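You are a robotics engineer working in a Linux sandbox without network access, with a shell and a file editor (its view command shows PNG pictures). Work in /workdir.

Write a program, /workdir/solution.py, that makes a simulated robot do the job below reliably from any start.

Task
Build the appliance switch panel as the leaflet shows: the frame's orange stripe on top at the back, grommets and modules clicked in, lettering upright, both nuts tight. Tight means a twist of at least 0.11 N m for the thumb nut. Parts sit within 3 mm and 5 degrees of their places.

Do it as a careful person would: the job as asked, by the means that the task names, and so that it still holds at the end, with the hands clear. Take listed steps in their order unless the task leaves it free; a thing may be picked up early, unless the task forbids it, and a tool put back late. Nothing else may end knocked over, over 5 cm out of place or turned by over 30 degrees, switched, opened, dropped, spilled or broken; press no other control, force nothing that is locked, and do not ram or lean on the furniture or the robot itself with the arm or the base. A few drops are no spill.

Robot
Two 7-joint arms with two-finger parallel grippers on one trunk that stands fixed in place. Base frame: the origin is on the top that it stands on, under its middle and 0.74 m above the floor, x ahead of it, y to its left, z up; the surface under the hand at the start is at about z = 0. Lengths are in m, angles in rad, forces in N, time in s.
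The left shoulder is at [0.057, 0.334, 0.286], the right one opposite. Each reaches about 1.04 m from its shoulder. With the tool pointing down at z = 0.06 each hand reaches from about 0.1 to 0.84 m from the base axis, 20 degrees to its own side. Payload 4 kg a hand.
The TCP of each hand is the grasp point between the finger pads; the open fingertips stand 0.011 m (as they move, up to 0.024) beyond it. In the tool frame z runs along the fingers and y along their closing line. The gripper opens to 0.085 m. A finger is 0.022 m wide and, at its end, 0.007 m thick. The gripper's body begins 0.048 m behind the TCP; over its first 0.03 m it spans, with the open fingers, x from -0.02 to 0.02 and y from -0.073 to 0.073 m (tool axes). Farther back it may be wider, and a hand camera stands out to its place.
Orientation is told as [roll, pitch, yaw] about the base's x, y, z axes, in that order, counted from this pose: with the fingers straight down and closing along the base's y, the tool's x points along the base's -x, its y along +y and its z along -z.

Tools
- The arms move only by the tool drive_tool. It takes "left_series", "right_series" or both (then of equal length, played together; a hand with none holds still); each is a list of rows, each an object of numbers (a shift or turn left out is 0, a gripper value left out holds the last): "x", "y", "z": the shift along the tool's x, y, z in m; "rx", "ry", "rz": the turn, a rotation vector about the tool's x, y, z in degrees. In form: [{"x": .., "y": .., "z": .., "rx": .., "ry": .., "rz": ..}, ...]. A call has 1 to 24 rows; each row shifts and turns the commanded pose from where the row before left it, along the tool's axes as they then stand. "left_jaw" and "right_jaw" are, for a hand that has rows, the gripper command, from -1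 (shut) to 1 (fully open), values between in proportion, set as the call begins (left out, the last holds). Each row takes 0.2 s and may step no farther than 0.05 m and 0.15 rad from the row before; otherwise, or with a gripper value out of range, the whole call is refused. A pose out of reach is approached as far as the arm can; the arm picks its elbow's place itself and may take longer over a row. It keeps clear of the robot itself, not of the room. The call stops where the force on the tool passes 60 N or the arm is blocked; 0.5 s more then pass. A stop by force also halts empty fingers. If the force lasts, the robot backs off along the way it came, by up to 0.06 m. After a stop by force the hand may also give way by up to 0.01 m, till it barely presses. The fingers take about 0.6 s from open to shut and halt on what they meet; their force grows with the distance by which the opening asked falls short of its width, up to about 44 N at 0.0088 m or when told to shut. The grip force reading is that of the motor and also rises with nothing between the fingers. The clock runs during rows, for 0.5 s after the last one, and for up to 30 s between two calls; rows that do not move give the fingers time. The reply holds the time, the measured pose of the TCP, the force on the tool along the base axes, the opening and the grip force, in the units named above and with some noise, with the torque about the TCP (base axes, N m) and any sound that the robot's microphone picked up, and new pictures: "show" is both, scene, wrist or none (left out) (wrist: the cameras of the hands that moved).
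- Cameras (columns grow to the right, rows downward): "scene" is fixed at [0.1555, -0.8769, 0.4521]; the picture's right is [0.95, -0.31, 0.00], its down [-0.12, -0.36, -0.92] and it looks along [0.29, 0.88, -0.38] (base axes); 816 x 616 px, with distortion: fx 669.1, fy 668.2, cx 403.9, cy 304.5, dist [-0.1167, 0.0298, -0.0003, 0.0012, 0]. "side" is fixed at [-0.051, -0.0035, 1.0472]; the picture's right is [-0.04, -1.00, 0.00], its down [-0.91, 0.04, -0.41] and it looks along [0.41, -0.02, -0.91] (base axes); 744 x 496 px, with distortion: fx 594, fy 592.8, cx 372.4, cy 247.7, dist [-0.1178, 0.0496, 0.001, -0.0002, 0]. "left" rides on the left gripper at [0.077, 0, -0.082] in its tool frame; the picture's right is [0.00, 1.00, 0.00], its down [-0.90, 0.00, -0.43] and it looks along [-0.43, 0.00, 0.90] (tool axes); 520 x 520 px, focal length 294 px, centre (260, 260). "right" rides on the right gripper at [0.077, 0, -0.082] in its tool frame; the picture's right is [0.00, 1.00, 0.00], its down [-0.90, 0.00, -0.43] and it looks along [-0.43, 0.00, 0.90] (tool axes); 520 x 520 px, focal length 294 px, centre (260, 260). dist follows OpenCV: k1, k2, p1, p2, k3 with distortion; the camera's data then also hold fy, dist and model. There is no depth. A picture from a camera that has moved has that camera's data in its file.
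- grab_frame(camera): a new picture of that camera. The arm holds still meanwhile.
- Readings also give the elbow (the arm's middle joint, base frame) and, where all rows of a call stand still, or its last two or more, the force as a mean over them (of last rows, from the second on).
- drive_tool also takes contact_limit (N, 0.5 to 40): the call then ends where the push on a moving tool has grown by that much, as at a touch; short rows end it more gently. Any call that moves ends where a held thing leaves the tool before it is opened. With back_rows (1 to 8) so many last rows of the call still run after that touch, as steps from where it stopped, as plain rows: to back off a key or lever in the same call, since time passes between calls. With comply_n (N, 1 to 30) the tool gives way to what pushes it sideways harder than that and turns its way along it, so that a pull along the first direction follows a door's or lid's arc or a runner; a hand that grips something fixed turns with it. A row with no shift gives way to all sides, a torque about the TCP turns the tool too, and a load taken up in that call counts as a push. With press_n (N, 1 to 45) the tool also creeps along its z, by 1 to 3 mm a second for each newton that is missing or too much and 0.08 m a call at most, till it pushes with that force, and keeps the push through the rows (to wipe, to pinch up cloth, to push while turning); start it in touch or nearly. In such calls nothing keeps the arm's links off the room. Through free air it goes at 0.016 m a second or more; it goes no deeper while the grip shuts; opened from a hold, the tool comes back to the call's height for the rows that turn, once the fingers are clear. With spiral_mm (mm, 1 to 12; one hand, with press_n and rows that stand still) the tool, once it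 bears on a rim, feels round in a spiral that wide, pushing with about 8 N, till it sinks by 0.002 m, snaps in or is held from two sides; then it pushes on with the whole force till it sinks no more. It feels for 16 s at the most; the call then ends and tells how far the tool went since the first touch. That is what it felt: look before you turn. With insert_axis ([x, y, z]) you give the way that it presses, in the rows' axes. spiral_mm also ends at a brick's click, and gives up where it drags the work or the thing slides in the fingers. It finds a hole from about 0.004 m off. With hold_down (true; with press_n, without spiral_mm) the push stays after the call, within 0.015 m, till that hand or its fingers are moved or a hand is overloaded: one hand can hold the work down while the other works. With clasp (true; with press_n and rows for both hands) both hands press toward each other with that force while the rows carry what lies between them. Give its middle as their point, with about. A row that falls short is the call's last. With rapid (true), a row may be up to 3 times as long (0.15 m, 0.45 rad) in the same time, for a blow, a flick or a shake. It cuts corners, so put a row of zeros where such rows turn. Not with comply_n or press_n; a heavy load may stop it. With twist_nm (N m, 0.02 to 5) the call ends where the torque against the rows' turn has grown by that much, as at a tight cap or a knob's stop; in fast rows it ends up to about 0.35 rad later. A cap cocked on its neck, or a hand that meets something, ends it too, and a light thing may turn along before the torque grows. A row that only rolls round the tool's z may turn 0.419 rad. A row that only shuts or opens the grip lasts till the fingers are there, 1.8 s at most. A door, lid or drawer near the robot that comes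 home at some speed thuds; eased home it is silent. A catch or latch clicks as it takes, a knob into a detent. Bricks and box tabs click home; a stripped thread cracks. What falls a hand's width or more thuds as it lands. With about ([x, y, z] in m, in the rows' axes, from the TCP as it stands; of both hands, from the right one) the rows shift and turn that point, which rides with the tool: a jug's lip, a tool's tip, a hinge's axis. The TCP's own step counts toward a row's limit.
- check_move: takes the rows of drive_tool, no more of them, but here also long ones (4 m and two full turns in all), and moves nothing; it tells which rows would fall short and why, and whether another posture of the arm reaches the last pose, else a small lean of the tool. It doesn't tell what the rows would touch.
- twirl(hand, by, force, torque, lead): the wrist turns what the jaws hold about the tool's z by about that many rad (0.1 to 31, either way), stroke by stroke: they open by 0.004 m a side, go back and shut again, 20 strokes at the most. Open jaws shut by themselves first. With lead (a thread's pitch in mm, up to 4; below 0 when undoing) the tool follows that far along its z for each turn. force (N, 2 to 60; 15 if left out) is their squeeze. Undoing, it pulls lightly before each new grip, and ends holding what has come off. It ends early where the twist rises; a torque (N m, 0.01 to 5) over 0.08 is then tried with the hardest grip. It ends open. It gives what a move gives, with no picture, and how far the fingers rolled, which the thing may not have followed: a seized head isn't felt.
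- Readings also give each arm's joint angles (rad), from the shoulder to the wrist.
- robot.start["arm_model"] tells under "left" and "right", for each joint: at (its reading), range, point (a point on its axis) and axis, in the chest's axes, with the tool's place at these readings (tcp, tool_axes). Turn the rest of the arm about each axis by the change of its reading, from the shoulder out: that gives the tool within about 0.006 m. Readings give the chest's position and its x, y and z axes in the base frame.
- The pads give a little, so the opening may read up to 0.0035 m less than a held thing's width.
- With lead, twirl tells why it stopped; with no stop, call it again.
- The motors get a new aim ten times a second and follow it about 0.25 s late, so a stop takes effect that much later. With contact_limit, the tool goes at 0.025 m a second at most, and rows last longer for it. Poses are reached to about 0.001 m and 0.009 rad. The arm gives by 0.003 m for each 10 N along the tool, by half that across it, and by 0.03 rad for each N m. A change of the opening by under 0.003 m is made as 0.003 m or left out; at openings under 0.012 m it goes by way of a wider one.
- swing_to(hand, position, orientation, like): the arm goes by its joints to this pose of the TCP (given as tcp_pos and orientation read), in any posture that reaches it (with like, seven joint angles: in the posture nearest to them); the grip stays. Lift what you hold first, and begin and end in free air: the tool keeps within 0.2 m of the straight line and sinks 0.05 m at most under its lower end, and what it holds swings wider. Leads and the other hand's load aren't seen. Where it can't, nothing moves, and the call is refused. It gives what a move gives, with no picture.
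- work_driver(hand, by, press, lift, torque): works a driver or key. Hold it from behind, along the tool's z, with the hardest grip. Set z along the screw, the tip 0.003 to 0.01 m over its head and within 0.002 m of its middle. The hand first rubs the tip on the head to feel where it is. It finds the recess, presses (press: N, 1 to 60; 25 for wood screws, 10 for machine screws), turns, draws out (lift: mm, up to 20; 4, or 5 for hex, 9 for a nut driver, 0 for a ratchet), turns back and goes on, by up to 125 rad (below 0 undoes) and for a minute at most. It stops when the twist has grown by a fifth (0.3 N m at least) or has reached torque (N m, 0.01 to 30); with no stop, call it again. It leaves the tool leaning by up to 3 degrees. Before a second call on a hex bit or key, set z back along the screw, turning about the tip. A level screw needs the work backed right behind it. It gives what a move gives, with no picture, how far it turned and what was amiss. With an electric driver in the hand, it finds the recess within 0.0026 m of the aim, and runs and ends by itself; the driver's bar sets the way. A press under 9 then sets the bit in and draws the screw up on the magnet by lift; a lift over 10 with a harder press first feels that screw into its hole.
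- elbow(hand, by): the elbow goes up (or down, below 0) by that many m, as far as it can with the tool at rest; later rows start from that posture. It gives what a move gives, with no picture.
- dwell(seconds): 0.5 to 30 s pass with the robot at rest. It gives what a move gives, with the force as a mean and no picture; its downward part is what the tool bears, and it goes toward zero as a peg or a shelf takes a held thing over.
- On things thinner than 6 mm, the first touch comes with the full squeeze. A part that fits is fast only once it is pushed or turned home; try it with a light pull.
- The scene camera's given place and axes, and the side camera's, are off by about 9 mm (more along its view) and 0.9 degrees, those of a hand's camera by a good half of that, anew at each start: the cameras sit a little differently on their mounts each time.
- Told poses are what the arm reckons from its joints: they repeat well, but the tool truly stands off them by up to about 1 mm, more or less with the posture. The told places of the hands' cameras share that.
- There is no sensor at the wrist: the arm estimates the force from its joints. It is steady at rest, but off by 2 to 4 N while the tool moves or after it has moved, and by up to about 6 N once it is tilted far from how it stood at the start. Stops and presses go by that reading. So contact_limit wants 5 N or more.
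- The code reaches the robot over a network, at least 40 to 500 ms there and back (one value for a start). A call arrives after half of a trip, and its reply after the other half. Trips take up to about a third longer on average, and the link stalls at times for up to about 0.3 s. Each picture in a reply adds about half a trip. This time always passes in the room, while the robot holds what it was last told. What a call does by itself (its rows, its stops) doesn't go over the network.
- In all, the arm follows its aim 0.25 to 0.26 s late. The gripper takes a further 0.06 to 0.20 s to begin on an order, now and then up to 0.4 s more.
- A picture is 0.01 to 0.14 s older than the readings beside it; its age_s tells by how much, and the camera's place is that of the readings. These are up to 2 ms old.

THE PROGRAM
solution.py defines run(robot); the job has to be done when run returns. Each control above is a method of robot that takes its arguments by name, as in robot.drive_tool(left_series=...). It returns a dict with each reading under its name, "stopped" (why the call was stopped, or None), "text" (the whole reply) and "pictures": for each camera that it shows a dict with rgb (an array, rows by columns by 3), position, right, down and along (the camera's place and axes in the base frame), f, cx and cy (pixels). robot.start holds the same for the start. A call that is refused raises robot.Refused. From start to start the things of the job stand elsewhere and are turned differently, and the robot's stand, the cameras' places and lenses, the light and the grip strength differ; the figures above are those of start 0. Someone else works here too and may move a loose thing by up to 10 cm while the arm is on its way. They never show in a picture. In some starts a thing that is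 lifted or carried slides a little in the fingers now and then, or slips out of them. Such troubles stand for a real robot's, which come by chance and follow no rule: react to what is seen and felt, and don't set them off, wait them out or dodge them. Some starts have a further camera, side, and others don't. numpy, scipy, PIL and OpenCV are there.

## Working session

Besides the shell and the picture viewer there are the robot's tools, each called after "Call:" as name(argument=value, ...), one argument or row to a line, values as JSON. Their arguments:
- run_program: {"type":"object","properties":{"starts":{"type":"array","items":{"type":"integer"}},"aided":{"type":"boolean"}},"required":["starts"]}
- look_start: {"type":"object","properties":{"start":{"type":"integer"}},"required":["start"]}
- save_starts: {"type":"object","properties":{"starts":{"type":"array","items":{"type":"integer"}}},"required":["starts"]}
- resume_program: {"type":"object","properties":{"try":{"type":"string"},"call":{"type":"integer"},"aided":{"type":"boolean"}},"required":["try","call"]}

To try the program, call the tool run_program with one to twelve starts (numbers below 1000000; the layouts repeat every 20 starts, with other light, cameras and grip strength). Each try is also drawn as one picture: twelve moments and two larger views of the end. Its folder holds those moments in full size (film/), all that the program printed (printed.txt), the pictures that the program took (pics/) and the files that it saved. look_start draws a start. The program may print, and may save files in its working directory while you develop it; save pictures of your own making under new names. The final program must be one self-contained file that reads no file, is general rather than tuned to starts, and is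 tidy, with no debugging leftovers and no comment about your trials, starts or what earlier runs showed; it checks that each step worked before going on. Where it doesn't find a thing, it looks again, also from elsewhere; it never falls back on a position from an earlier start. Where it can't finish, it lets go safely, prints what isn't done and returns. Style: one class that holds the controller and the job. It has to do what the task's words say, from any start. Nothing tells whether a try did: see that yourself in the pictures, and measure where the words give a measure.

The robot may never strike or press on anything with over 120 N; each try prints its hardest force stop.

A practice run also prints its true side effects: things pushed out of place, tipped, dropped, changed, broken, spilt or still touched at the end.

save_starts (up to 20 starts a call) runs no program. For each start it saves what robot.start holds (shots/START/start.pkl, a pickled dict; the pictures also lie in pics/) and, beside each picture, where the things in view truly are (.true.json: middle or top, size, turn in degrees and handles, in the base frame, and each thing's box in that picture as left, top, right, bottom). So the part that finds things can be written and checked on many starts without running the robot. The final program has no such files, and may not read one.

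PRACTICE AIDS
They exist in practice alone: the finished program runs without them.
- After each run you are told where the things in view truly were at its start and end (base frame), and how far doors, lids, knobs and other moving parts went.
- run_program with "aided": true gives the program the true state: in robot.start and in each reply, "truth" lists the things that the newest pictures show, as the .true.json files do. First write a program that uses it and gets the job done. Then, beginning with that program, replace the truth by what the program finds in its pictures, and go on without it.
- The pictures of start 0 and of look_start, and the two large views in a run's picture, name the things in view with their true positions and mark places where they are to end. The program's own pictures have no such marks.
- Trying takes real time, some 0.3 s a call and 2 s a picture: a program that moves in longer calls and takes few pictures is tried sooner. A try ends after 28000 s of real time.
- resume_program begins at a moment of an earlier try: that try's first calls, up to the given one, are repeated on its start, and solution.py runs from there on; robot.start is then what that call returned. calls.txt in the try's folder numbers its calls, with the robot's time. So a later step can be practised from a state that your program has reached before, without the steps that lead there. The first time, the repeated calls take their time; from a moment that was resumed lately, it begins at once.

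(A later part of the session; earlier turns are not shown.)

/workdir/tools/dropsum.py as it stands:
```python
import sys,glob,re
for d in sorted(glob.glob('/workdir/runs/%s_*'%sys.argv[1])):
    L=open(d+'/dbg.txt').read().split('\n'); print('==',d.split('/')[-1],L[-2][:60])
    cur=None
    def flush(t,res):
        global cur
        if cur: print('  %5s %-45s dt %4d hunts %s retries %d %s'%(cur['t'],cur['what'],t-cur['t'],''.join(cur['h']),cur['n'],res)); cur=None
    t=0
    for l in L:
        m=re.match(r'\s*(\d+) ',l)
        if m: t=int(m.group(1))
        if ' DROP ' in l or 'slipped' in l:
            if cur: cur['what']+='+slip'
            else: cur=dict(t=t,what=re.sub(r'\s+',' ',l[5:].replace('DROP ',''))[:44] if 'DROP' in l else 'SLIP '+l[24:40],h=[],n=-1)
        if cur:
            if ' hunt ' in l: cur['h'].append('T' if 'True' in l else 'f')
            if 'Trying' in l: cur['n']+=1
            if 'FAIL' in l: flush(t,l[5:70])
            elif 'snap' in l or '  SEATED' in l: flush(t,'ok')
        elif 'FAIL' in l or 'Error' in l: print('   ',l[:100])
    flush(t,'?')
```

Call:
run_program(
  starts=[27,31,32,33,35,37,38,39,40,41,44,46],
  aided=true,
)

```text
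start 27: the program ran to its end; ended at 2280 s after 1204 calls; force stops 3, the hardest at 79 N; side effects: none; picture: runs/027_start27/film.png
truly, at the start (base frame, m): grid frame middle [0.221, -0.329, 0.017], turned -72.0 degrees; brown fuse carrier middle [0.493, 0.029, 0.016], turned 31.0 degrees; red fuse carrier middle [0.087, -0.001, 0.016], turned -20.0 degrees; brown fuse carrier middle [0.444, -0.008, 0.016], turned -20.0 degrees; red fuse carrier middle [0.249, 0.328, 0.016], turned -31.0 degrees; brass cover plate middle [0.437, -0.291, 0.017], turned -90.0 degrees; cable grommet middle [0.161, -0.024, 0.009], turned 102.0 degrees; cable grommet middle [0.29, -0.184, 0.009], turned -105.0 degrees; blue rocker module middle [0.479, 0.156, 0.02], turned -121.0 degrees; fuse module middle [0.301, 0.119, 0.012], turned 152.0 degrees; yellow rocker module middle [0.428, 0.321, 0.012], turned 160.0 degrees; fuse module middle [0.313, 0.2, 0.012], turned 63.0 degrees; green rocker module middle [0.406, 0.109, 0.02], turned -85.0 degrees; fuse module middle [0.428, 0.215, 0.012], turned 3.0 degrees; black rocker module middle [0.533, 0.25, 0.012], turned -63.0 degrees; fuse module middle [0.199, 0.233, 0.012], turned 116.0 degrees
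truly, at the end (base frame, m): grid frame middle [0.315, -0.041, 0.062], turned -90.0 degrees; brown fuse carrier middle [0.493, 0.029, 0.016], turned 31.0 degrees; red fuse carrier middle [0.087, -0.001, 0.016], turned -20.0 degrees; brown fuse carrier middle [0.444, -0.008, 0.016], turned -20.0 degrees; red fuse carrier middle [0.249, 0.328, 0.016], turned -31.0 degrees; brass cover plate middle [0.437, -0.291, 0.017], turned -90.0 degrees; cable grommet middle [0.293, -0.014, 0.034], turned 42.0 degrees; cable grommet middle [0.364, 0.004, 0.029], turned -56.0 degrees; blue rocker module middle [0.346, -0.002, 0.064], turned -90.0 degrees; fuse module middle [0.301, 0.119, 0.012], turned 152.0 degrees; yellow rocker module middle [0.346, -0.028, 0.064], turned -91.0 degrees; fuse module middle [0.613, 0.183, 0.021], turned 179.0 degrees; green rocker module middle [0.346, -0.054, 0.064], turned -90.0 degrees; fuse module middle [0.428, 0.215, 0.012], turned 3.0 degrees; black rocker module middle [0.345, -0.08, 0.064], turned -91.0 degrees; fuse module middle [0.199, 0.233, 0.012], turned 116.0 degrees
fitted 7

start 31: the program ran to its end; ended at 3349 s after 1636 calls; force stops 0; side effects: none; picture: runs/027_start31/film.png
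truly, at the start (base frame, m): grid frame middle [0.245, -0.155, 0.018], turned -101.0 degrees; brown fuse carrier middle [0.306, 0.557, 0.016], turned -74.0 degrees; red fuse carrier middle [0.498, 0.323, 0.016], turned -179.0 degrees; brown fuse carrier middle [0.176, 0.053, 0.016], turned 90.0 degrees; red fuse carrier middle [0.385, 0.226, 0.016], turned 156.0 degrees; brass cover plate middle [0.434, -0.143, 0.017], turned -85.0 degrees; cable grommet middle [0.18, -0.019, 0.009], turned -84.0 degrees; cable grommet middle [0.452, 0.09, 0.009], turned 69.0 degrees; blue rocker module middle [0.419, 0.336, 0.02], turned -111.0 degrees; fuse module middle [0.275, 0.239, 0.018], turned -92.0 degrees; yellow rocker module middle [0.456, 0.487, 0.012], turned 81.0 degrees; fuse module middle [0.228, 0.319, 0.012], turned -175.0 degrees; green rocker module middle [0.471, 0.268, 0.012], turned -94.0 degrees; fuse module middle [0.349, 0.361, 0.012], turned -110.0 degrees; black rocker module middle [0.413, 0.409, 0.012], turned -173.0 degrees; fuse module middle [0.211, 0.421, 0.012], turned -163.0 degrees
truly, at the end (base frame, m): grid frame middle [0.316, 0.11, 0.062], turned -90.0 degrees; brown fuse carrier middle [0.284, 0.149, 0.076], turned -91.0 degrees; red fuse carrier middle [0.285, 0.123, 0.076], turned -90.0 degrees; brown fuse carrier middle [0.284, 0.097, 0.076], turned 91.0 degrees; red fuse carrier middle [0.315, 0.072, 0.076], turned -116.0 degrees; brass cover plate middle [0.315, 0.11, 0.075], turned -90.0 degrees; cable grommet middle [0.462, -0.021, 0.009], turned -100.0 degrees; cable grommet middle [0.315, 0.136, 0.024], turned 164.0 degrees; blue rocker module middle [0.347, 0.149, 0.064], turned -90.0 degrees; fuse module middle [0.285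, 0.149, 0.062], turned -90.0 degrees; yellow rocker module middle [0.347, 0.123, 0.064], turned -90.0 degrees; fuse module middle [0.285, 0.071, 0.062], turned 90.0 degrees; green rocker module middle [0.347, 0.097, 0.064], turned -90.0 degrees; fuse module middle [0.285, 0.123, 0.062], turned -90.0 degrees; black rocker module middle [0.347, 0.071, 0.064], turned -90.0 degrees; fuse module middle [0.285, 0.097, 0.062], turned 90.0 degrees
fitted 17

start 32: the program ran to its end; ended at 1936 s after 1045 calls; force stops 0; side effects: none; picture: runs/027_start32/film.png
truly, at the start (base frame, m): grid frame middle [0.225, -0.202, 0.012], turned -94.0 degrees; brown fuse carrier middle [0.332, 0.484, 0.016], turned 128.0 degrees; red fuse carrier middle [0.528, 0.346, 0.016], turned 135.0 degrees; brown fuse carrier middle [0.182, -0.075, 0.016], turned 134.0 degrees; red fuse carrier middle [0.201, 0.203, 0.016], turned -28.0 degrees; brass cover plate middle [0.495, -0.199, 0.017], turned -85.0 degrees; cable grommet middle [0.165, -0.024, 0.009], turned 56.0 degrees; cable grommet middle [0.364, -0.084, 0.009], turned 137.0 degrees; blue rocker module middle [0.495, 0.265, 0.012], turned -66.0 degrees; fuse module middle [0.355, 0.205, 0.012], turned 92.0 degrees; yellow rocker module middle [0.558, 0.445, 0.012], turned -161.0 degrees; fuse module middle [0.313, 0.304, 0.012], turned 115.0 degrees; green rocker module middle [0.508, 0.159, 0.012], turned -172.0 degrees; fuse module middle [0.386, 0.332, 0.018], turned -77.0 degrees; black rocker module middle [0.407, 0.385, 0.02], turned -107.0 degrees; fuse module middle [0.253, 0.409, 0.012], turned -130.0 degrees
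truly, at the end (base frame, m): grid frame middle [0.366, 0.059, 0.062], turned -90.0 degrees; brown fuse carrier middle [0.335, 0.047, 0.076], turned 90.0 degrees; red fuse carrier middle [0.335, 0.072, 0.076], turned 90.0 degrees; brown fuse carrier middle [0.335, 0.098, 0.076], turned 90.0 degrees; red fuse carrier middle [0.334, 0.02, 0.076], turned -92.0 degrees; brass cover plate middle [0.366, 0.059, 0.067], turned -90.0 degrees; cable grommet middle [0.365, 0.034, 0.024], turned -134.0 degrees; cable grommet middle [0.365, 0.086, 0.025], turned -146.0 degrees; blue rocker module middle [0.397, 0.098, 0.064], turned -90.0 degrees; fuse module middle [0.334, 0.02, 0.062], turned 90.0 degrees; yellow rocker module middle [0.397, 0.072, 0.064], turned -90.0 degrees; fuse module middle [0.335, 0.072, 0.062], turned 90.0 degrees; green rocker module middle [0.397, 0.046, 0.064], turned -90.0 degrees; fuse module middle [0.335, 0.098, 0.062], turned -90.0 degrees; black rocker module middle [0.396, 0.02, 0.064], turned -90.0 degrees; fuse module middle [0.335, 0.046, 0.062], turned -90.0 degrees
fitted 18

start 33: the program ran to its end; ended at 1956 s after 1090 calls; force stops 0; side effects: none; picture: runs/027_start33/film.png
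truly, at the start (base frame, m): grid frame middle [0.231, -0.193, 0.018], turned -87.0 degrees; brown fuse carrier middle [0.11, 0.183, 0.016], turned -64.0 degrees; red fuse carrier middle [0.282, 0.395, 0.016], turned 51.0 degrees; brown fuse carrier middle [0.19, 0.048, 0.016], turned -43.0 degrees; red fuse carrier middle [0.463, 0.365, 0.016], turned 128.0 degrees; brass cover plate middle [0.451, -0.141, 0.017], turned -88.0 degrees; cable grommet middle [0.223, -0.023, 0.009], turned -31.0 degrees; cable grommet middle [0.321, -0.043, 0.009], turned -49.0 degrees; blue rocker module middle [0.43, 0.29, 0.012], turned 112.0 degrees; fuse module middle [0.22, 0.281, 0.012], turned -154.0 degrees; yellow rocker module middle [0.447, 0.435, 0.012], turned -76.0 degrees; fuse module middle [0.352, 0.275, 0.018], turned -59.0 degrees; green rocker module middle [0.449, 0.186, 0.012], turned -73.0 degrees; fuse module middle [0.296, 0.343, 0.018], turned -109.0 degrees; black rocker module middle [0.399, 0.363, 0.02], turned -72.0 degrees; fuse module middle [0.18, 0.403, 0.012], turned 81.0 degrees
truly, at the end (base frame, m): grid frame middle [0.315, 0.11, 0.062], turned -90.0 degrees; brown fuse carrier middle [0.284, 0.097, 0.076], turned -91.0 degrees; red fuse carrier middle [0.284, 0.072, 0.076], turned 89.0 degrees; brown fuse carrier middle [0.284, 0.149, 0.076], turned -90.0 degrees; red fuse carrier middle [0.285, 0.123, 0.076], turned 90.0 degrees; brass cover plate middle [0.316, 0.11, 0.067], turned -90.0 degrees; cable grommet middle [0.315, 0.084, 0.024], turned -33.0 degrees; cable grommet middle [0.315, 0.136, 0.024], turned 72.0 degrees; blue rocker module middle [0.347, 0.149, 0.064], turned -91.0 degrees; fuse module middle [0.284, 0.097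, 0.062], turned 89.0 degrees; yellow rocker module middle [0.346, 0.123, 0.064], turned -90.0 degrees; fuse module middle [0.285, 0.149, 0.062], turned -90.0 degrees; green rocker module middle [0.346, 0.097, 0.064], turned -91.0 degrees; fuse module middle [0.284, 0.123, 0.062], turned -90.0 degrees; black rocker module middle [0.346, 0.071, 0.064], turned -90.0 degrees; fuse module middle [0.284, 0.071, 0.062], turned 89.0 degrees
fitted 18

start 35: the program ran to its end; ended at 2035 s after 1083 calls; force stops 1, the hardest at 87 N; side effects: none; picture: runs/027_start35/film.png
truly, at the start (base frame, m): grid frame middle [0.191, -0.18, 0.014], turned -100.0 degrees; brown fuse carrier middle [0.506, 0.181, 0.016], turned -105.0 degrees; red fuse carrier middle [0.507, 0.248, 0.016], turned 144.0 degrees; brown fuse carrier middle [0.364, -0.032, 0.016], turned 153.0 degrees; red fuse carrier middle [0.213, 0.319, 0.016], turned 169.0 degrees; brass cover plate middle [0.447, -0.148, 0.017], turned -90.0 degrees; cable grommet middle [0.093, 0.066, 0.009], turned 144.0 degrees; cable grommet middle [0.3, -0.043, 0.009], turned 91.0 degrees; blue rocker module middle [0.495, 0.31, 0.02], turned -126.0 degrees; fuse module middle [0.255, 0.262, 0.012], turned -56.0 degrees; yellow rocker module middle [0.51, 0.41, 0.02], turned -88.0 degrees; fuse module middle [0.328, 0.293, 0.012], turned -64.0 degrees; green rocker module middle [0.423, 0.292, 0.02], turned -112.0 degrees; fuse module middle [0.196, 0.394, 0.012], turned -108.0 degrees; black rocker module middle [0.432, 0.37, 0.02], turned -128.0 degrees; fuse module middle [0.359, 0.492, 0.012], turned -94.0 degrees
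truly, at the end (base frame, m): grid frame middle [0.315, 0.11, 0.062], turned -90.0 degrees; brown fuse carrier middle [0.284, 0.097, 0.076], turned -90.0 degrees; red fuse carrier middle [0.284, 0.123, 0.076], turned 89.0 degrees; brown fuse carrier middle [0.284, 0.149, 0.076], turned 89.0 degrees; red fuse carrier middle [0.284, 0.072, 0.076], turned -90.0 degrees; brass cover plate middle [0.315, 0.11, 0.067], turned -90.0 degrees; cable grommet middle [0.315, 0.136, 0.024], turned -115.0 degrees; cable grommet middle [0.315, 0.084, 0.024], turned 99.0 degrees; blue rocker module middle [0.347, 0.149, 0.064], turned -90.0 degrees; fuse module middle [0.284, 0.071, 0.062], turned -90.0 degrees; yellow rocker module middle [0.346, 0.123, 0.064], turned -90.0 degrees; fuse module middle [0.284, 0.097, 0.062], turned -90.0 degrees; green rocker module middle [0.346, 0.097, 0.064], turned -91.0 degrees; fuse module middle [0.284, 0.123, 0.062], turned 89.0 degrees; black rocker module middle [0.346, 0.071, 0.064], turned -90.0 degrees; fuse module middle [0.285, 0.149, 0.062], turned 89.0 degrees
fitted 18

start 37: the program ran to its end; ended at 3353 s after 1755 calls; force stops 3, the hardest at 87 N; side effects: none; picture: runs/027_start37/film.png
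truly, at the start (base frame, m): grid frame middle [0.325, -0.285, 0.018], turned -78.0 degrees; brown fuse carrier middle [0.565, 0.159, 0.016], turned 24.0 degrees; red fuse carrier middle [0.323, 0.315, 0.016], turned 10.0 degrees; brown fuse carrier middle [0.536, 0.019, 0.016], turned 124.0 degrees; red fuse carrier middle [0.329, 0.404, 0.016], turned 78.0 degrees; brass cover plate middle [0.498, -0.239, 0.017], turned -89.0 degrees; cable grommet middle [0.195, -0.006, 0.009], turned -83.0 degrees; cable grommet middle [0.386, -0.167, 0.009], turned -179.0 degrees; blue rocker module middle [0.347, 0.157, 0.02], turned -120.0 degrees; fuse module middle [0.449, 0.143, 0.012], turned -125.0 degrees; yellow rocker module middle [0.418, 0.359, 0.02], turned -124.0 degrees; fuse module middle [0.325, 0.256, 0.018], turned -111.0 degrees; green rocker module middle [0.482, 0.212, 0.012], turned -36.0 degrees; fuse module middle [0.394, 0.28, 0.012], turned 27.0 degrees; black rocker module middle [0.477, 0.291, 0.012], turned -120.0 degrees; fuse module middle [0.23, 0.267, 0.012], turned 154.0 degrees
truly, at the end (base frame, m): grid frame middle [0.365, 0.011, 0.062], turned -90.0 degrees; brown fuse carrier middle [0.334, -0.002, 0.076], turned 90.0 degrees; red fuse carrier middle [0.333, -0.028, 0.076], turned 90.0 degrees; brown fuse carrier middle [0.334, 0.05, 0.076], turned 90.0 degrees; red fuse carrier middle [0.334, 0.024, 0.076], turned 90.0 degrees; brass cover plate middle [0.366, 0.011, 0.067], turned -90.0 degrees; cable grommet middle [0.368, -0.016, 0.028], turned -38.0 degrees; cable grommet middle [0.365, 0.036, 0.024], turned 93.0 degrees; blue rocker module middle [0.396, 0.05, 0.064], turned -90.0 degrees; fuse module middle [0.334,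 0.024, 0.062], turned -90.0 degrees; yellow rocker module middle [0.396, 0.024, 0.064], turned -90.0 degrees; fuse module middle [0.334, 0.05, 0.062], turned -90.0 degrees; green rocker module middle [0.396, -0.002, 0.064], turned -90.0 degrees; fuse module middle [0.334, -0.028, 0.062], turned 90.0 degrees; black rocker module middle [0.396, -0.028, 0.064], turned -90.0 degrees; fuse module middle [0.334, -0.002, 0.062], turned -90.0 degrees
fitted 18

start 38: the program ran to its end; ended at 1791 s after 879 calls; force stops 0; side effects: none; picture: runs/027_start38/film.png
truly, at the start (base frame, m): grid frame middle [0.295, -0.304, 0.018], turned -118.0 degrees; brown fuse carrier middle [0.568, 0.078, 0.016], turned -24.0 degrees; red fuse carrier middle [0.142, 0.216, 0.016], turned 62.0 degrees; brown fuse carrier middle [0.268, 0.33, 0.016], turned 23.0 degrees; red fuse carrier middle [0.295, 0.239, 0.016], turned 118.0 degrees; brass cover plate middle [0.49, -0.237, 0.017], turned -95.0 degrees; cable grommet middle [0.174, -0.092, 0.009], turned 80.0 degrees; cable grommet middle [0.325, -0.13, 0.009], turned -174.0 degrees; blue rocker module middle [0.495, 0.198, 0.02], turned -81.0 degrees; fuse module middle [0.327, 0.171, 0.018], turned -97.0 degrees; yellow rocker module middle [0.488, 0.363, 0.02], turned -110.0 degrees; fuse module middle [0.429, 0.211, 0.018], turned -124.0 degrees; green rocker module middle [0.491, 0.082, 0.012], turned 45.0 degrees; fuse module middle [0.349, 0.281, 0.012], turned 7.0 degrees; black rocker module middle [0.472, 0.288, 0.012], turned -126.0 degrees; fuse module middle [0.411, 0.375, 0.012], turned 141.0 degrees
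truly, at the end (base frame, m): grid frame middle [0.365, 0.01, 0.062], turned -91.0 degrees; brown fuse carrier middle [0.334, 0.049, 0.076], turned -90.0 degrees; red fuse carrier middle [0.333, -0.029, 0.076], turned 89.0 degrees; brown fuse carrier middle [0.334, -0.003, 0.076], turned 89.0 degrees; red fuse carrier middle [0.334, 0.023, 0.076], turned 89.0 degrees; brass cover plate middle [0.366, 0.01, 0.067], turned -90.0 degrees; cable grommet middle [0.365, 0.036, 0.024], turned 164.0 degrees; cable grommet middle [0.365, -0.016, 0.024], turned -56.0 degrees; blue rocker module middle [0.396, 0.048, 0.064], turned -91.0 degrees; fuse module middle [0.334, 0.023, 0.062], turned -91.0 degrees; yellow rocker module middle [0.396, 0.022, 0.064], turned -90.0 degrees; fuse module middle [0.334, 0.049, 0.062], turned -90.0 degrees; green rocker module middle [0.396, -0.004, 0.064], turned -91.0 degrees; fuse module middle [0.334, -0.029, 0.062], turned -91.0 degrees; black rocker module middle [0.396, -0.03, 0.064], turned -90.0 degrees; fuse module middle [0.334, -0.003, 0.062], turned 89.0 degrees
fitted 18

start 39: the program ran to its end; ended at 1424 s after 792 calls; force stops 1, the hardest at 93 N; side effects: none; picture: runs/027_start39/film.png
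truly, at the start (base frame, m): grid frame middle [0.213, -0.286, 0.018], turned -94.0 degrees; brown fuse carrier middle [0.113, 0.133, 0.016], turned -86.0 degrees; red fuse carrier middle [0.05, 0.209, 0.016], turned -147.0 degrees; brown fuse carrier middle [0.096, -0.026, 0.016], turned -60.0 degrees; red fuse carrier middle [0.455, 0.164, 0.016], turned 135.0 degrees; brass cover plate middle [0.404, -0.249, 0.017], turned -80.0 degrees; cable grommet middle [0.165, -0.134, 0.009], turned -141.0 degrees; cable grommet middle [0.367, -0.115, 0.009], turned -131.0 degrees; blue rocker module middle [0.43, 0.237, 0.02], turned -116.0 degrees; fuse module middle [0.228, 0.197, 0.012], turned 2.0 degrees; yellow rocker module middle [0.517, 0.343, 0.012], turned -171.0 degrees; fuse module middle [0.151, 0.244, 0.012], turned 97.0 degrees; green rocker module middle [0.373, 0.179, 0.02], turned -94.0 degrees; fuse module middle [0.283, 0.276, 0.012], turned 163.0 degrees; black rocker module middle [0.425, 0.293, 0.02], turned -92.0 degrees; fuse module middle [0.297, 0.428, 0.012], turned -11.0 degrees
truly, at the end (base frame, m): grid frame middle [0.264, 0.009, 0.062], turned -90.0 degrees; brown fuse carrier middle [0.113, 0.133, 0.016], turned -86.0 degrees; red fuse carrier middle [0.05, 0.209, 0.016], turned -147.0 degrees; brown fuse carrier middle [0.096, -0.026, 0.016], turned -60.0 degrees; red fuse carrier middle [0.263, 0.213, 0.016], turned -140.0 degrees; brass cover plate middle [0.404, -0.249, 0.017], turned -80.0 degrees; cable grommet middle [0.305, -0.038, 0.029], turned 115.0 degrees; cable grommet middle [0.265, 0.036, 0.024], turned 121.0 degrees; blue rocker module middle [0.295, 0.048, 0.064], turned -90.0 degrees; fuse module middle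 [0.164, 0.342, 0.012], turned -29.0 degrees; yellow rocker module middle [0.295, 0.022, 0.064], turned -90.0 degrees; fuse module middle [0.233, 0.022, 0.062], turned 90.0 degrees; green rocker module middle [0.296, -0.004, 0.064], turned -90.0 degrees; fuse module middle [0.233, 0.048, 0.062], turned 90.0 degrees; black rocker module middle [0.296, -0.03, 0.064], turned -90.0 degrees; fuse module middle [0.314, 0.231, 0.012], turned 22.0 degrees
fitted 9

start 40: the program ran to its end; ended at 2304 s after 1281 calls; force stops 0; side effects: none; picture: runs/027_start40/film.png
truly, at the start (base frame, m): grid frame middle [0.297, -0.343, 0.018], turned -78.0 degrees; brown fuse carrier middle [0.148, 0.066, 0.016], turned 52.0 degrees; red fuse carrier middle [0.299, 0.072, 0.016], turned 131.0 degrees; brown fuse carrier middle [0.49, 0.094, 0.016], turned 65.0 degrees; red fuse carrier middle [0.548, 0.296, 0.016], turned -3.0 degrees; brass cover plate middle [0.5, -0.295, 0.017], turned -90.0 degrees; cable grommet middle [0.349, -0.17, 0.009], turned -145.0 degrees; cable grommet middle [0.328, -0.229, 0.009], turned 110.0 degrees; blue rocker module middle [0.545, 0.144, 0.012], turned 5.0 degrees; fuse module middle [0.378, 0.101, 0.018], turned -72.0 degrees; yellow rocker module middle [0.519, 0.397, 0.012], turned 102.0 degrees; fuse module middle [0.354, 0.167, 0.012], turned 67.0 degrees; green rocker module middle [0.464, 0.165, 0.02], turned -109.0 degrees; fuse module middle [0.28, 0.193, 0.012], turned 1.0 degrees; black rocker module middle [0.546, 0.231, 0.012], turned 165.0 degrees; fuse module middle [0.446, 0.231, 0.012], turned -164.0 degrees
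truly, at the end (base frame, m): grid frame middle [0.365, -0.039, 0.062], turned -90.0 degrees; brown fuse carrier middle [0.334, -0.052, 0.076], turned 89.0 degrees; red fuse carrier middle [0.335, -0.026, 0.076], turned 90.0 degrees; brown fuse carrier middle [0.334, 0.0, 0.076], turned 89.0 degrees; red fuse carrier middle [0.334, -0.078, 0.076], turned 90.0 degrees; brass cover plate middle [0.366, -0.039, 0.067], turned -90.0 degrees; cable grommet middle [0.365, -0.066, 0.024], turned 33.0 degrees; cable grommet middle [0.365, -0.014, 0.024], turned 138.0 degrees; blue rocker module middle [0.397, 0.0, 0.064], turned -90.0 degrees; fuse module middle [0.335, 0.0, 0.062], turned -90.0 degrees; yellow rocker module middle [0.396, -0.026, 0.064], turned -90.0 degrees; fuse module middle [0.334, -0.052, 0.062], turned 89.0 degrees; green rocker module middle [0.396, -0.052, 0.064], turned -91.0 degrees; fuse module middle [0.334, -0.078, 0.062], turned -90.0 degrees; black rocker module middle [0.396, -0.078, 0.064], turned -90.0 degrees; fuse module middle [0.334, -0.026, 0.062], turned -90.0 degrees
fitted 18

start 41: the program ran to its end; ended at 2005 s after 879 calls; force stops 0; side effects: none; picture: runs/027_start41/film.png
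truly, at the start (base frame, m): grid frame middle [0.219, -0.233, 0.012], turned -74.0 degrees; brown fuse carrier middle [0.385, 0.44, 0.016], turned -49.0 degrees; red fuse carrier middle [0.179, 0.035, 0.016], turned 65.0 degrees; brown fuse carrier middle [0.509, 0.086, 0.016], turned 150.0 degrees; red fuse carrier middle [0.44, 0.329, 0.016], turned -73.0 degrees; brass cover plate middle [0.515, -0.2, 0.017], turned -81.0 degrees; cable grommet middle [0.393, -0.12, 0.009], turned 22.0 degrees; cable grommet middle [0.281, -0.1, 0.009], turned -95.0 degrees; blue rocker module middle [0.476, 0.271, 0.02], turned -107.0 degrees; fuse module middle [0.327, 0.225, 0.018], turned -94.0 degrees; yellow rocker module middle [0.546, 0.401, 0.012], turned 156.0 degrees; fuse module middle [0.312, 0.269, 0.018], turned -90.0 degrees; green rocker module middle [0.492, 0.207, 0.012], turned -115.0 degrees; fuse module middle [0.332, 0.345, 0.012], turned -77.0 degrees; black rocker module middle [0.46, 0.379, 0.02], turned -121.0 degrees; fuse module middle [0.5, 0.5, 0.012], turned 47.0 degrees
truly, at the end (base frame, m): grid frame middle [0.366, 0.059, 0.062], turned -90.0 degrees; brown fuse carrier middle [0.335, 0.046, 0.076], turned -90.0 degrees; red fuse carrier middle [0.334, 0.021, 0.076], turned 88.0 degrees; brown fuse carrier middle [0.334, 0.099, 0.076], turned 89.0 degrees; red fuse carrier middle [0.335, 0.073, 0.076], turned -90.0 degrees; brass cover plate middle [0.366, 0.059, 0.067], turned -90.0 degrees; cable grommet middle [0.365, 0.034, 0.024], turned -143.0 degrees; cable grommet middle [0.365, 0.086, 0.024], turned -10.0 degrees; blue rocker module middle [0.397, 0.098, 0.064], turned -90.0 degrees; fuse module middle [0.335, 0.099, 0.062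], turned -90.0 degrees; yellow rocker module middle [0.397, 0.072, 0.064], turned -91.0 degrees; fuse module middle [0.335, 0.073, 0.062], turned -90.0 degrees; green rocker module middle [0.397, 0.046, 0.064], turned -90.0 degrees; fuse module middle [0.335, 0.047, 0.062], turned -90.0 degrees; black rocker module middle [0.397, 0.02, 0.064], turned -90.0 degrees; fuse module middle [0.335, 0.021, 0.062], turned 90.0 degrees
fitted 18

start 44: the program ran to its end; ended at 1809 s after 950 calls; force stops 0; side effects: none; picture: runs/027_start44/film.png
truly, at the start (base frame, m): grid frame middle [0.287, -0.204, 0.018], turned -92.0 degrees; brown fuse carrier middle [0.218, -0.043, 0.016], turned -138.0 degrees; red fuse carrier middle [0.477, 0.311, 0.016], turned -117.0 degrees; brown fuse carrier middle [0.215, 0.212, 0.016], turned 106.0 degrees; red fuse carrier middle [0.26, 0.186, 0.016], turned -176.0 degrees; brass cover plate middle [0.492, -0.192, 0.017], turned -89.0 degrees; cable grommet middle [0.167, 0.007, 0.009], turned 87.0 degrees; cable grommet middle [0.521, -0.049, 0.009], turned -178.0 degrees; blue rocker module middle [0.507, 0.253, 0.02], turned -68.0 degrees; fuse module middle [0.399, 0.221, 0.018], turned -88.0 degrees; yellow rocker module middle [0.43, 0.461, 0.012], turned -93.0 degrees; fuse module middle [0.369, 0.278, 0.018], turned -100.0 degrees; green rocker module middle [0.472, 0.185, 0.012], turned 23.0 degrees; fuse module middle [0.451, 0.37, 0.012], turned 87.0 degrees; black rocker module middle [0.545, 0.34, 0.02], turned -107.0 degrees; fuse module middle [0.351, 0.399, 0.012], turned -1.0 degrees
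truly, at the end (base frame, m): grid frame middle [0.366, 0.06, 0.062], turned -90.0 degrees; brown fuse carrier middle [0.335, 0.048, 0.076], turned -90.0 degrees; red fuse carrier middle [0.334, 0.022, 0.076], turned -90.0 degrees; brown fuse carrier middle [0.334, 0.1, 0.076], turned 90.0 degrees; red fuse carrier middle [0.335, 0.073, 0.076], turned -90.0 degrees; brass cover plate middle [0.366, 0.06, 0.067], turned -90.0 degrees; cable grommet middle [0.365, 0.086, 0.024], turned -2.0 degrees; blue rocker module middle [0.397, 0.099, 0.064], turned -90.0 degrees; fuse module middle [0.335, 0.1, 0.062], turned -90.0 degrees; yellow rocker module middle [0.397, 0.073, 0.064], turned -90.0 degrees; fuse module middle [0.335, 0.074, 0.062], turned -90.0 degrees; green rocker module middle [0.397, 0.047, 0.064], turned -90.0 degrees; fuse module middle [0.335, 0.048, 0.062], turned 90.0 degrees; black rocker module middle [0.397, 0.021, 0.064], turned -90.0 degrees; fuse module middle [0.335, 0.022, 0.062], turned -90.0 degrees; thumb nut middle [0.365, -0.001, 0.081], turned -122.0 degrees
fitted 18

start 46: the program ran to its end; ended at 2085 s after 1189 calls; force stops 0; side effects: none; picture: runs/027_start46/film.png
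truly, at the start (base frame, m): grid frame middle [0.312, -0.333, 0.018], turned -84.0 degrees; brown fuse carrier middle [0.439, 0.363, 0.016], turned 84.0 degrees; red fuse carrier middle [0.524, 0.233, 0.016], turned -65.0 degrees; brown fuse carrier middle [0.504, -0.144, 0.016], turned -37.0 degrees; red fuse carrier middle [0.21, 0.293, 0.016], turned -144.0 degrees; brass cover plate middle [0.498, -0.297, 0.017], turned -88.0 degrees; cable grommet middle [0.226, -0.186, 0.009], turned -58.0 degrees; cable grommet middle [0.376, -0.185, 0.009], turned -126.0 degrees; blue rocker module middle [0.525, 0.174, 0.012], turned -163.0 degrees; fuse module middle [0.283, 0.088, 0.012], turned 88.0 degrees; yellow rocker module middle [0.342, 0.282, 0.02], turned -95.0 degrees; fuse module middle [0.331, 0.151, 0.012], turned 169.0 degrees; green rocker module middle [0.426, 0.167, 0.012], turned -80.0 degrees; fuse module middle [0.347, 0.212, 0.018], turned -69.0 degrees; black rocker module middle [0.443, 0.256, 0.02], turned -85.0 degrees; fuse module middle [0.349, 0.364, 0.012], turned 11.0 degrees
truly, at the end (base frame, m): grid frame middle [0.366, -0.04, 0.062], turned -90.0 degrees; brown fuse carrier middle [0.335, -0.053, 0.076], turned 90.0 degrees; red fuse carrier middle [0.334, -0.079, 0.076], turned -90.0 degrees; red fuse carrier middle [0.335, -0.027, 0.076], turned -90.0 degrees; brass cover plate middle [0.365, -0.041, 0.067], turned -90.0 degrees; cable grommet middle [0.365, -0.066, 0.024], turned 125.0 degrees; cable grommet middle [0.365, -0.014, 0.024], turned -29.0 degrees; blue rocker module middle [0.397, -0.001, 0.064], turned -90.0 degrees; fuse module middle [0.335, -0.053, 0.062], turned 90.0 degrees; yellow rocker module middle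 [0.397, -0.027, 0.064], turned -89.0 degrees; fuse module middle [0.335, -0.027, 0.062], turned -90.0 degrees; green rocker module middle [0.397, -0.053, 0.064], turned -90.0 degrees; fuse module middle [0.335, -0.001, 0.062], turned -90.0 degrees; black rocker module middle [0.397, -0.079, 0.064], turned -90.0 degrees; fuse module middle [0.335, -0.079, 0.062], turned -90.0 degrees; thumb nut middle [0.365, 0.02, 0.081], turned -45.0 degrees
fitted 18
```

```bash
cd /workdir; python3 tools/dropsum.py 027 | cut -c1-170; grep -h "stop in" runs/027_*/dbg.txt | grep -v "changed by\|left the tool" | cut -c1-160 | head -20
```

```text
== 027_start27 2280 END fitted 7 pics 194 real 3127 cpu 579
    202 panel grommet at [-49. 65. 140.]              dt  802 hunts TTfTfT retries 20 FAIL the grommet could not be fitted
   1021 panel grommet at [-16. -11. 142.]             dt  361 hunts T retries 23 FAIL the grommet could not be fitted
   1416 SLIP frame slipped ou+slip                    dt  120 hunts  retries 1 ok
   1794 SLIP fuse module slip                         dt  448 hunts ffffff retries 0 FAIL the fuse module was not found
== 027_start31 3349 END fitted 17 pics 197 real 5601 cpu 1312
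    229 route grommet at [ 60. -54. 115.]             dt 1406 hunts T retries 5 FAIL the grommet could not be fitted
   1669 panel frame at [ 20. -6. 131.]                dt   66 hunts T retries 0 ok
   2432 panel red carrier at [ 55. -9. 144.]          dt  103 hunts TT retries 1 FAIL no hand can take the red carrier
   2588 panel cover at [-21. 10. 146.]                dt   69 hunts T retries 0 ok
    IndexError: list index out of range
== 027_start32 1936 END fitted 18 pics 111 real 2984 cpu 324
    188 panel grommet at [-31. -26. 137.]+slip        dt  242 hunts T retries 2 ok
    488 route grommet at [ 76. -139. 136.]            dt   34 hunts  retries 0 ok
    561 route frame at [ 264. -112. 140.]             dt   60 hunts  retries 0 ok
   1277 panel cover at [ -3. 18. 154.]                dt   72 hunts T retries 0 ok
   1367 route nut at [-61. 0. 128.]                   dt  291 hunts f retries 0 ok
== 027_start33 1956 END fitted 18 pics 112 real 2788 cpu 180
    196 panel grommet at [ -3. -22. 136.]             dt   59 hunts T retries 0 ok
    275 panel grommet at [ 29. 19. 138.]              dt  398 hunts T retries 1 ok
    712 route frame at [301. -53. 131.]               dt   55 hunts  retries 0 ok
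   1434 panel cover at [ 1. -0. 145.]                 dt  268 hunts T retries 0 ok
== 027_start35 2035 END fitted 18 pics 130 real 2936 cpu 200
    184 panel grommet at [-25. -0. 133.]              dt   74 hunts T retries 0 ok
    280 route grommet at [ 26. -1. 128.]              dt  256 hunts TfT retries 0 ok
    560 route frame at [296. -98. 142.]               dt   73 hunts  retries 0 ok
    771 SLIP fuse module slip                         dt   67 hunts  retries 0 ok
   1295 panel cover at [ 0. -1. 141.]+slip            dt  376 hunts TT retries 1 ok
   1692 panel nut at [ 75. -40. 139.]                 dt  328 hunts T retries 0 ok
== 027_start37 3353 END fitted 18 pics 243 real 5231 cpu 984
    240 panel grommet at [ 19. 46. 132.]              dt  212 hunts ffT retries 0 FAIL no hand can take the grommet
    487 panel frame at [ 24. 76. 131.]                dt   69 hunts T retries 0 ok
    978 SLIP fuse module slip                         dt   94 hunts  retries 0 ok
   1207 SLIP red carrier slip                         dt   93 hunts T retries 0 ok
   1330 route cover at [252. 132. 140.]               dt   33 hunts  retries 0 ok
   1382 route nut at [-20. 130. 140.]+slip+slip       dt  996 hunts TTTTTTTTTT retries 10 ok
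   2549 SLIP nut slipped out +slip+slip+slip+slip+slip+slip+slip+slip dt  788 hunts TTTTTTTTT retries 9 FAIL the nut could not be fitted
== 027_start38 1791 END fitted 18 pics 96 real 2542 cpu 157
    148 route grommet at [-13. -2. 139.]              dt  166 hunts T retries 0 ok
    453 panel frame at [ 4. -17. 128.]                dt   64 hunts T retries 0 ok
   1216 panel cover at [ 17. 16. 140.]                dt   58 hunts T retries 0 ok
== 027_start39 1424 END fitted 9 pics 101 real 2122 cpu 301
    270 route grommet at [ 30. 50. 112.]              dt   58 hunts T retries 0 ok
    364 panel grommet at [ 48. 40. 129.]              dt   39 hunts T retries 0 FAIL no hand can take the grommet
    448 panel frame at [ 35. 39. 122.]                dt   90 hunts T retries 0 ok
    1386 FAIL no hand can take the fuse module
== 027_start40 2304 END fitted 18 pics 141 real 3431 cpu 231
    193 panel grommet at [-81. 5. 132.]               dt  126 hunts T retries 0 ok
    361 route grommet at [-208. -16. 85.]             dt  176 hunts T retries 0 ok
    559 route frame at [117. 37. 130.]                dt   58 hunts T retries 0 ok
    662 SLIP blue rocker slip                         dt  133 hunts  retries 0 ok
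   1293 panel red carrier at [ -1. -56. 146.]         dt  175 hunts f retries 0 ok
   1689 panel cover at [-48. -22. 147.]               dt  111 hunts T retries 1 ok
== 027_start41 2004 END fitted 18 pics 91 real 2880 cpu 135
    239 route grommet at [148. 31. 140.]              dt   61 hunts  retries 0 ok
    341 route grommet at [180. -4. 103.]              dt   60 hunts  retries 0 ok
   1389 panel cover at [ 21. -5. 148.]                dt   90 hunts T retries 0 ok
== 027_start44 1809 END fitted 18 pics 100 real 2656 cpu 188
    175 route grommet at [ 57. 109. 102.]             dt  143 hunts T retries 0 ok
    361 route grommet at [327. 20. 90.]               dt  155 hunts  retries 0 ok
    534 route frame at [187. -69. 130.]               dt   57 hunts  retries 0 ok
   1220 panel cover at [ 15. -22. 146.]               dt   69 hunts T retries 0 ok
   1549 route nut at [-23. 149. 141.]                 dt  250 hunts  retries 0 ok
== 027_start46 2085 END fitted 18 pics 140 real 2949 cpu 180
    188 panel grommet at [ 3. 1. 136.]                dt   50 hunts T retries 0 ok
    272 route grommet at [ 144. -140. 140.]           dt  173 hunts  retries 0 ok
    475 panel frame at [ 0. 31. 119.]                 dt  198 hunts ffT retries 0 ok
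   1352 route cover at [ 63. 54. 138.]                dt   55 hunts T retries 0 ok
   1420 route nut at [-40. 139. 139.]                 dt  272 hunts  retries 0 ok
   1709 route nut at [ -4. 120. 142.]                 dt  366 hunts T retries 2 ok
 316   stop in cross stopped in row 2 (right hand): the force on the tool passed its limit at 68 N (the readings are from after the
 386   stop in cross stopped in row 3 (right hand): the force on the tool passed its limit at 79 N (the readings are from after the
 565   stop in cross stopped in row 2 (right hand): the force on the tool passed its limit at 79 N (the readings are from after the
 327   stop in cross stopped in row 3 (left hand): the force on the tool passed its limit at 87 N (the readings are from after the 
2886   stop in  the grip shut on nothing
2894   stop in  the jaws are shut, and hold nothing
3129   stop in cross stopped in row 4 (right hand): the force on the tool passed its limit at 65 N (the readings are from after the
3177   stop in cross stopped in row 4 (right hand): the force on the tool passed its limit at 62 N (the readings are from after the
3178   stop in cross stopped in row 4 (right hand): the force on the tool passed its limit at 87 N (the readings are from after the
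 223   stop in cross stopped in row 6 (left hand): the arm was blocked (hand on something outside); the commanded pose is now the m
1555   stop in press stopped in row 6 (right hand): it sank and bears again, or is held from two sides; the commanded pose is now t
 891   stop in cross stopped in row 22 (right hand): the force on the tool passed its limit at 93 N (the readings are from after th
1874   stop in press stopped in row 6 (left hand): it sank and bears again, or is held from two sides; the commanded pose is now th
```

```bash
cd /workdir; awk '$1>=860 && $1<=1430 || /Trying/' runs/027_start39/dbg.txt | grep -v "inhand\|  seat" | tail -42 | cut -c1-210; echo; grep -B12 -A3 IndexError runs/027_start31/dbg.txt | cut -c1-200
```

```text
Trying again, since dropped.
Trying again, since dropped.
Trying again, since dropped.
 862   picked gap 42.0 stand moved 0.4 #62
 872   set down fuse module@[413 230]^0.1
 872 PLAN fuse module fuse module@[413 230]^0.1 right STAGE cost 9.8 lean 30
 891   stop in cross stopped in row 22 (right hand): the force on the tool passed its limit at 93 N (the readings are from after th
 891   no route right [382.1 230.  102.4] [ 0.5  0.  -0.9] [ 1.1  0.8 -0.4  1.2  0.8  1.1  1.5]
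Trying again, since the right hand found no way to the fuse module.
 891 PLAN fuse module fuse module@[413 230]^0.1 right STAGE cost 17.1 lean 20
Trying again, since the fuse module was not where it had been seen.
 963   hunt fuse module [385.3 230.    0. ] False #66-70
 987   recovered fuse module [385.3 230.    0. ] 0 ['fuse module@[177 343]^0.1 z11', 'fuse module@[227 466]^0.1 z11']
 987 PLAN fuse module fuse module@[227 466]^0.1 left STAGE cost 17.9 lean 30
1005   picked gap 42.0 stand moved 1.2 #73
1015   set down fuse module@[377 189]^0.1
1015 PLAN fuse module fuse module@[377 189]^0.1 right STAGE cost 10.3 lean 30
Trying again, since the fuse module was not where it had been seen.
1095   hunt fuse module [347.9 199.4   0. ] False #77-81
1343   hunt fuse module [264.9  10.2   0.2] False #91-95
1386   hunt fuse module [ 403.4 -250.2    0. ] True #96-100
1386   recovered fuse module [347.9 199.4   0. ] 0 ['fuse module@[178 333]^0.1 z11', 'fuse module@[ 424 -232]^-1.0 z21']
1386 FAIL no hand can take the fuse module
1424 END fitted 9 pics 101 real 2122 cpu 301

  File "solution.py", line 2162, in EXPERIMENT
    try: b.step(kind, at)
         ~~~~~~^^^^^^^^^^
  File "solution.py", line 1998, in step
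    self.set_down()
    ~~~~~~~~~~~~~^^
  File "solution.py", line 2074, in g
    if after: after(r, pre, *a, **k)
              ~~~~~^^^^^^^^^^^^^^^^^
  File "solution.py", line 2100, in <lambda>
    wrap('set_down', lambda r, pre: P('  set down', desc(b.parts[-1])))
                                                         ~~~~~~~^^^^
IndexError: list index out of range
3349 END fitted 17 pics 197 real 5601 cpu 1312
```

```bash
cd /workdir; sed -n 1,32p runs/027_start31/dbg.txt | cut -c1-200; echo ...; awk '$1>=2420 && $1<=2540' runs/027_start31/dbg.txt | cut -c1-200; echo; awk '$1>=275 && $1<=540' runs/027_start35/dbg.txt | cut -c1-200
```

```text
 177 SURVEY 17 pics, panel [315.1 109.5  -0.4] [315.  110.   -0.2] missing {} real 593
 177 PLAN grommet grommet@[452  90]^1.0 right direct cost 0.0 lean 0
 193   picked gap 25.6 fit moved 0.4 #17
 198   inhand [-0.1  0.  -0.1] [-0.1  0.6  0. ] e0.78 #18
 198   seat [-0.2  0.   0. ] [-0.  0. -0.]
 208   lower rise 1.7 [-0.2 -0. ]  stopped in row 1 (right hand):
 210   press {} rise -1.8 [-0.   0.8] snap None
 215 PLAN grommet grommet@[181 -21]^1.0 right direct cost 0.7 lean 0
 226   picked gap 25.6 fit moved 1.4 #19
 229 DROP route grommet at [ 60. -54. 115.]
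Trying again, since dropped.
 267   hunt grommet [261.3  50.1   0. ] True #20-24
 267   recovered grommet [261.3  50.1   0. ] 0 ['grommet@[202 -52]^-1.0 z18']
 267 PLAN grommet grommet@[202 -52]^-1.0 right STAGE cost 31.8 lean 57
Trying again, since the fingers did not close on the grommet as they should.
 330   recovered grommet [182.8 -31.7   0. ] 0 ['grommet@[212 -61]^-1.0 z18']
 330 PLAN grommet grommet@[212 -61]^-1.0 left FREE cost 36.8 lean 0
Trying again, since the grommet was not where it had been seen.
 381   recovered grommet [212.1 -61.    0. ] 0 ['grommet@[212 -61]^-1.0 z18']
 381 PLAN grommet grommet@[212 -61]^-1.0 left FREE cost 37.7 lean 0
 422   picked gap 26.0 free moved 1.4 #29
 433   let go
 440   recovered grommet [465. 125.   0.] 0 ['grommet@[466 126]^-1.0 z18']
 440 PLAN grommet grommet@[466 126]^-1.0 left STAGE cost 26.8 lean 40
 480   picked gap 25.2 stand moved 0.7 #31
 490   let go
 490   set down cover@[ 434 -145]^1.0
 494   recovered grommet [465. 125.   0.] 0 ['grommet@[467 131]^-1.0 z18']
 494 PLAN grommet grommet@[467 131]^-1.0 left STAGE cost 26.8 lean 40
 536   picked gap 25.6 stand moved 0.2 #33
 546   let go
 546   set down cover@[ 434 -145]^1.0
...
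2426   picked gap 23.9 fit moved 0.3 #117
2432 DROP panel red carrier at [ 55.  -9. 144.]
2460   hunt red carrier [306.9  54.9   0. ] True #118-122
2460   recovered red carrier [306.9  54.9   0. ] 0 ['red carrier@[313  77]^0.5 z71']
2460 PLAN red carrier red carrier@[313  77]^0.5 left FREE cost 43.1 lean 0
2535   hunt red carrier [314.7  64.3   0. ] True #124-128
2535   recovered red carrier [314.7  64.3   0. ] 0 ['red carrier@[312  87]^-0.0 z74']
2535 FAIL no hand can take the red carrier
2535 PLAN cover cover@[ 435 -144]^1.0 left direct cost 0.0 lean 1

 276   picked gap 26.0 fit moved 0.6 #25
 280   heard in cross thud
 280 DROP route grommet at [ 26.  -1. 128.]
 304   hunt grommet [314.3  84.4   0. ] True #26-30
 304   recovered grommet [314.3  84.4   0. ] 0 ['grommet@[339 159]^-0.7 z38']
 304 PLAN grommet grommet@[339 159]^-0.7 left FREE cost 37.6 lean 0
 326   picked gap 24.8 free moved 1.3 #31
 327   stop in cross stopped in row 3 (left hand): the force on the tool passed its limit at 87 N (the readings are from after the 
 327   no route left [290.  -50.   96.2] [ 0.  0. -1.] [ 0.6  0.5  0.1  2.2 -0.1  0.4 -0.4]
 339   let go
 391   hunt grommet [290. -50.   0.] False #33-37
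 507   hunt grommet [315.  110.   -0.2] True #47-51
 507   recovered grommet [290. -50.   0.] 0 ['grommet@[342 124]^1.0 z19']
 507 PLAN grommet grommet@[342 124]^1.0 left direct cost 0.5 lean 1
 522   picked gap 25.5 fit moved 0.6 #52
 526   inhand [0.4 0.3 0. ] [ 0.  -0.2  0. ] e0.77 #53
 526   seat [ 0.1 -0.2  0. ] [-0. -0.  0.]
 535   lower rise 3.0 [-0.1  0.6]  stopped in row 1 (left hand): 
 536   press {} rise -0.3 [-0.2  0.7] snap None
 540 PLAN frame frame@[ 191 -180]^1.0 left direct cost 0.0 lean 8
```

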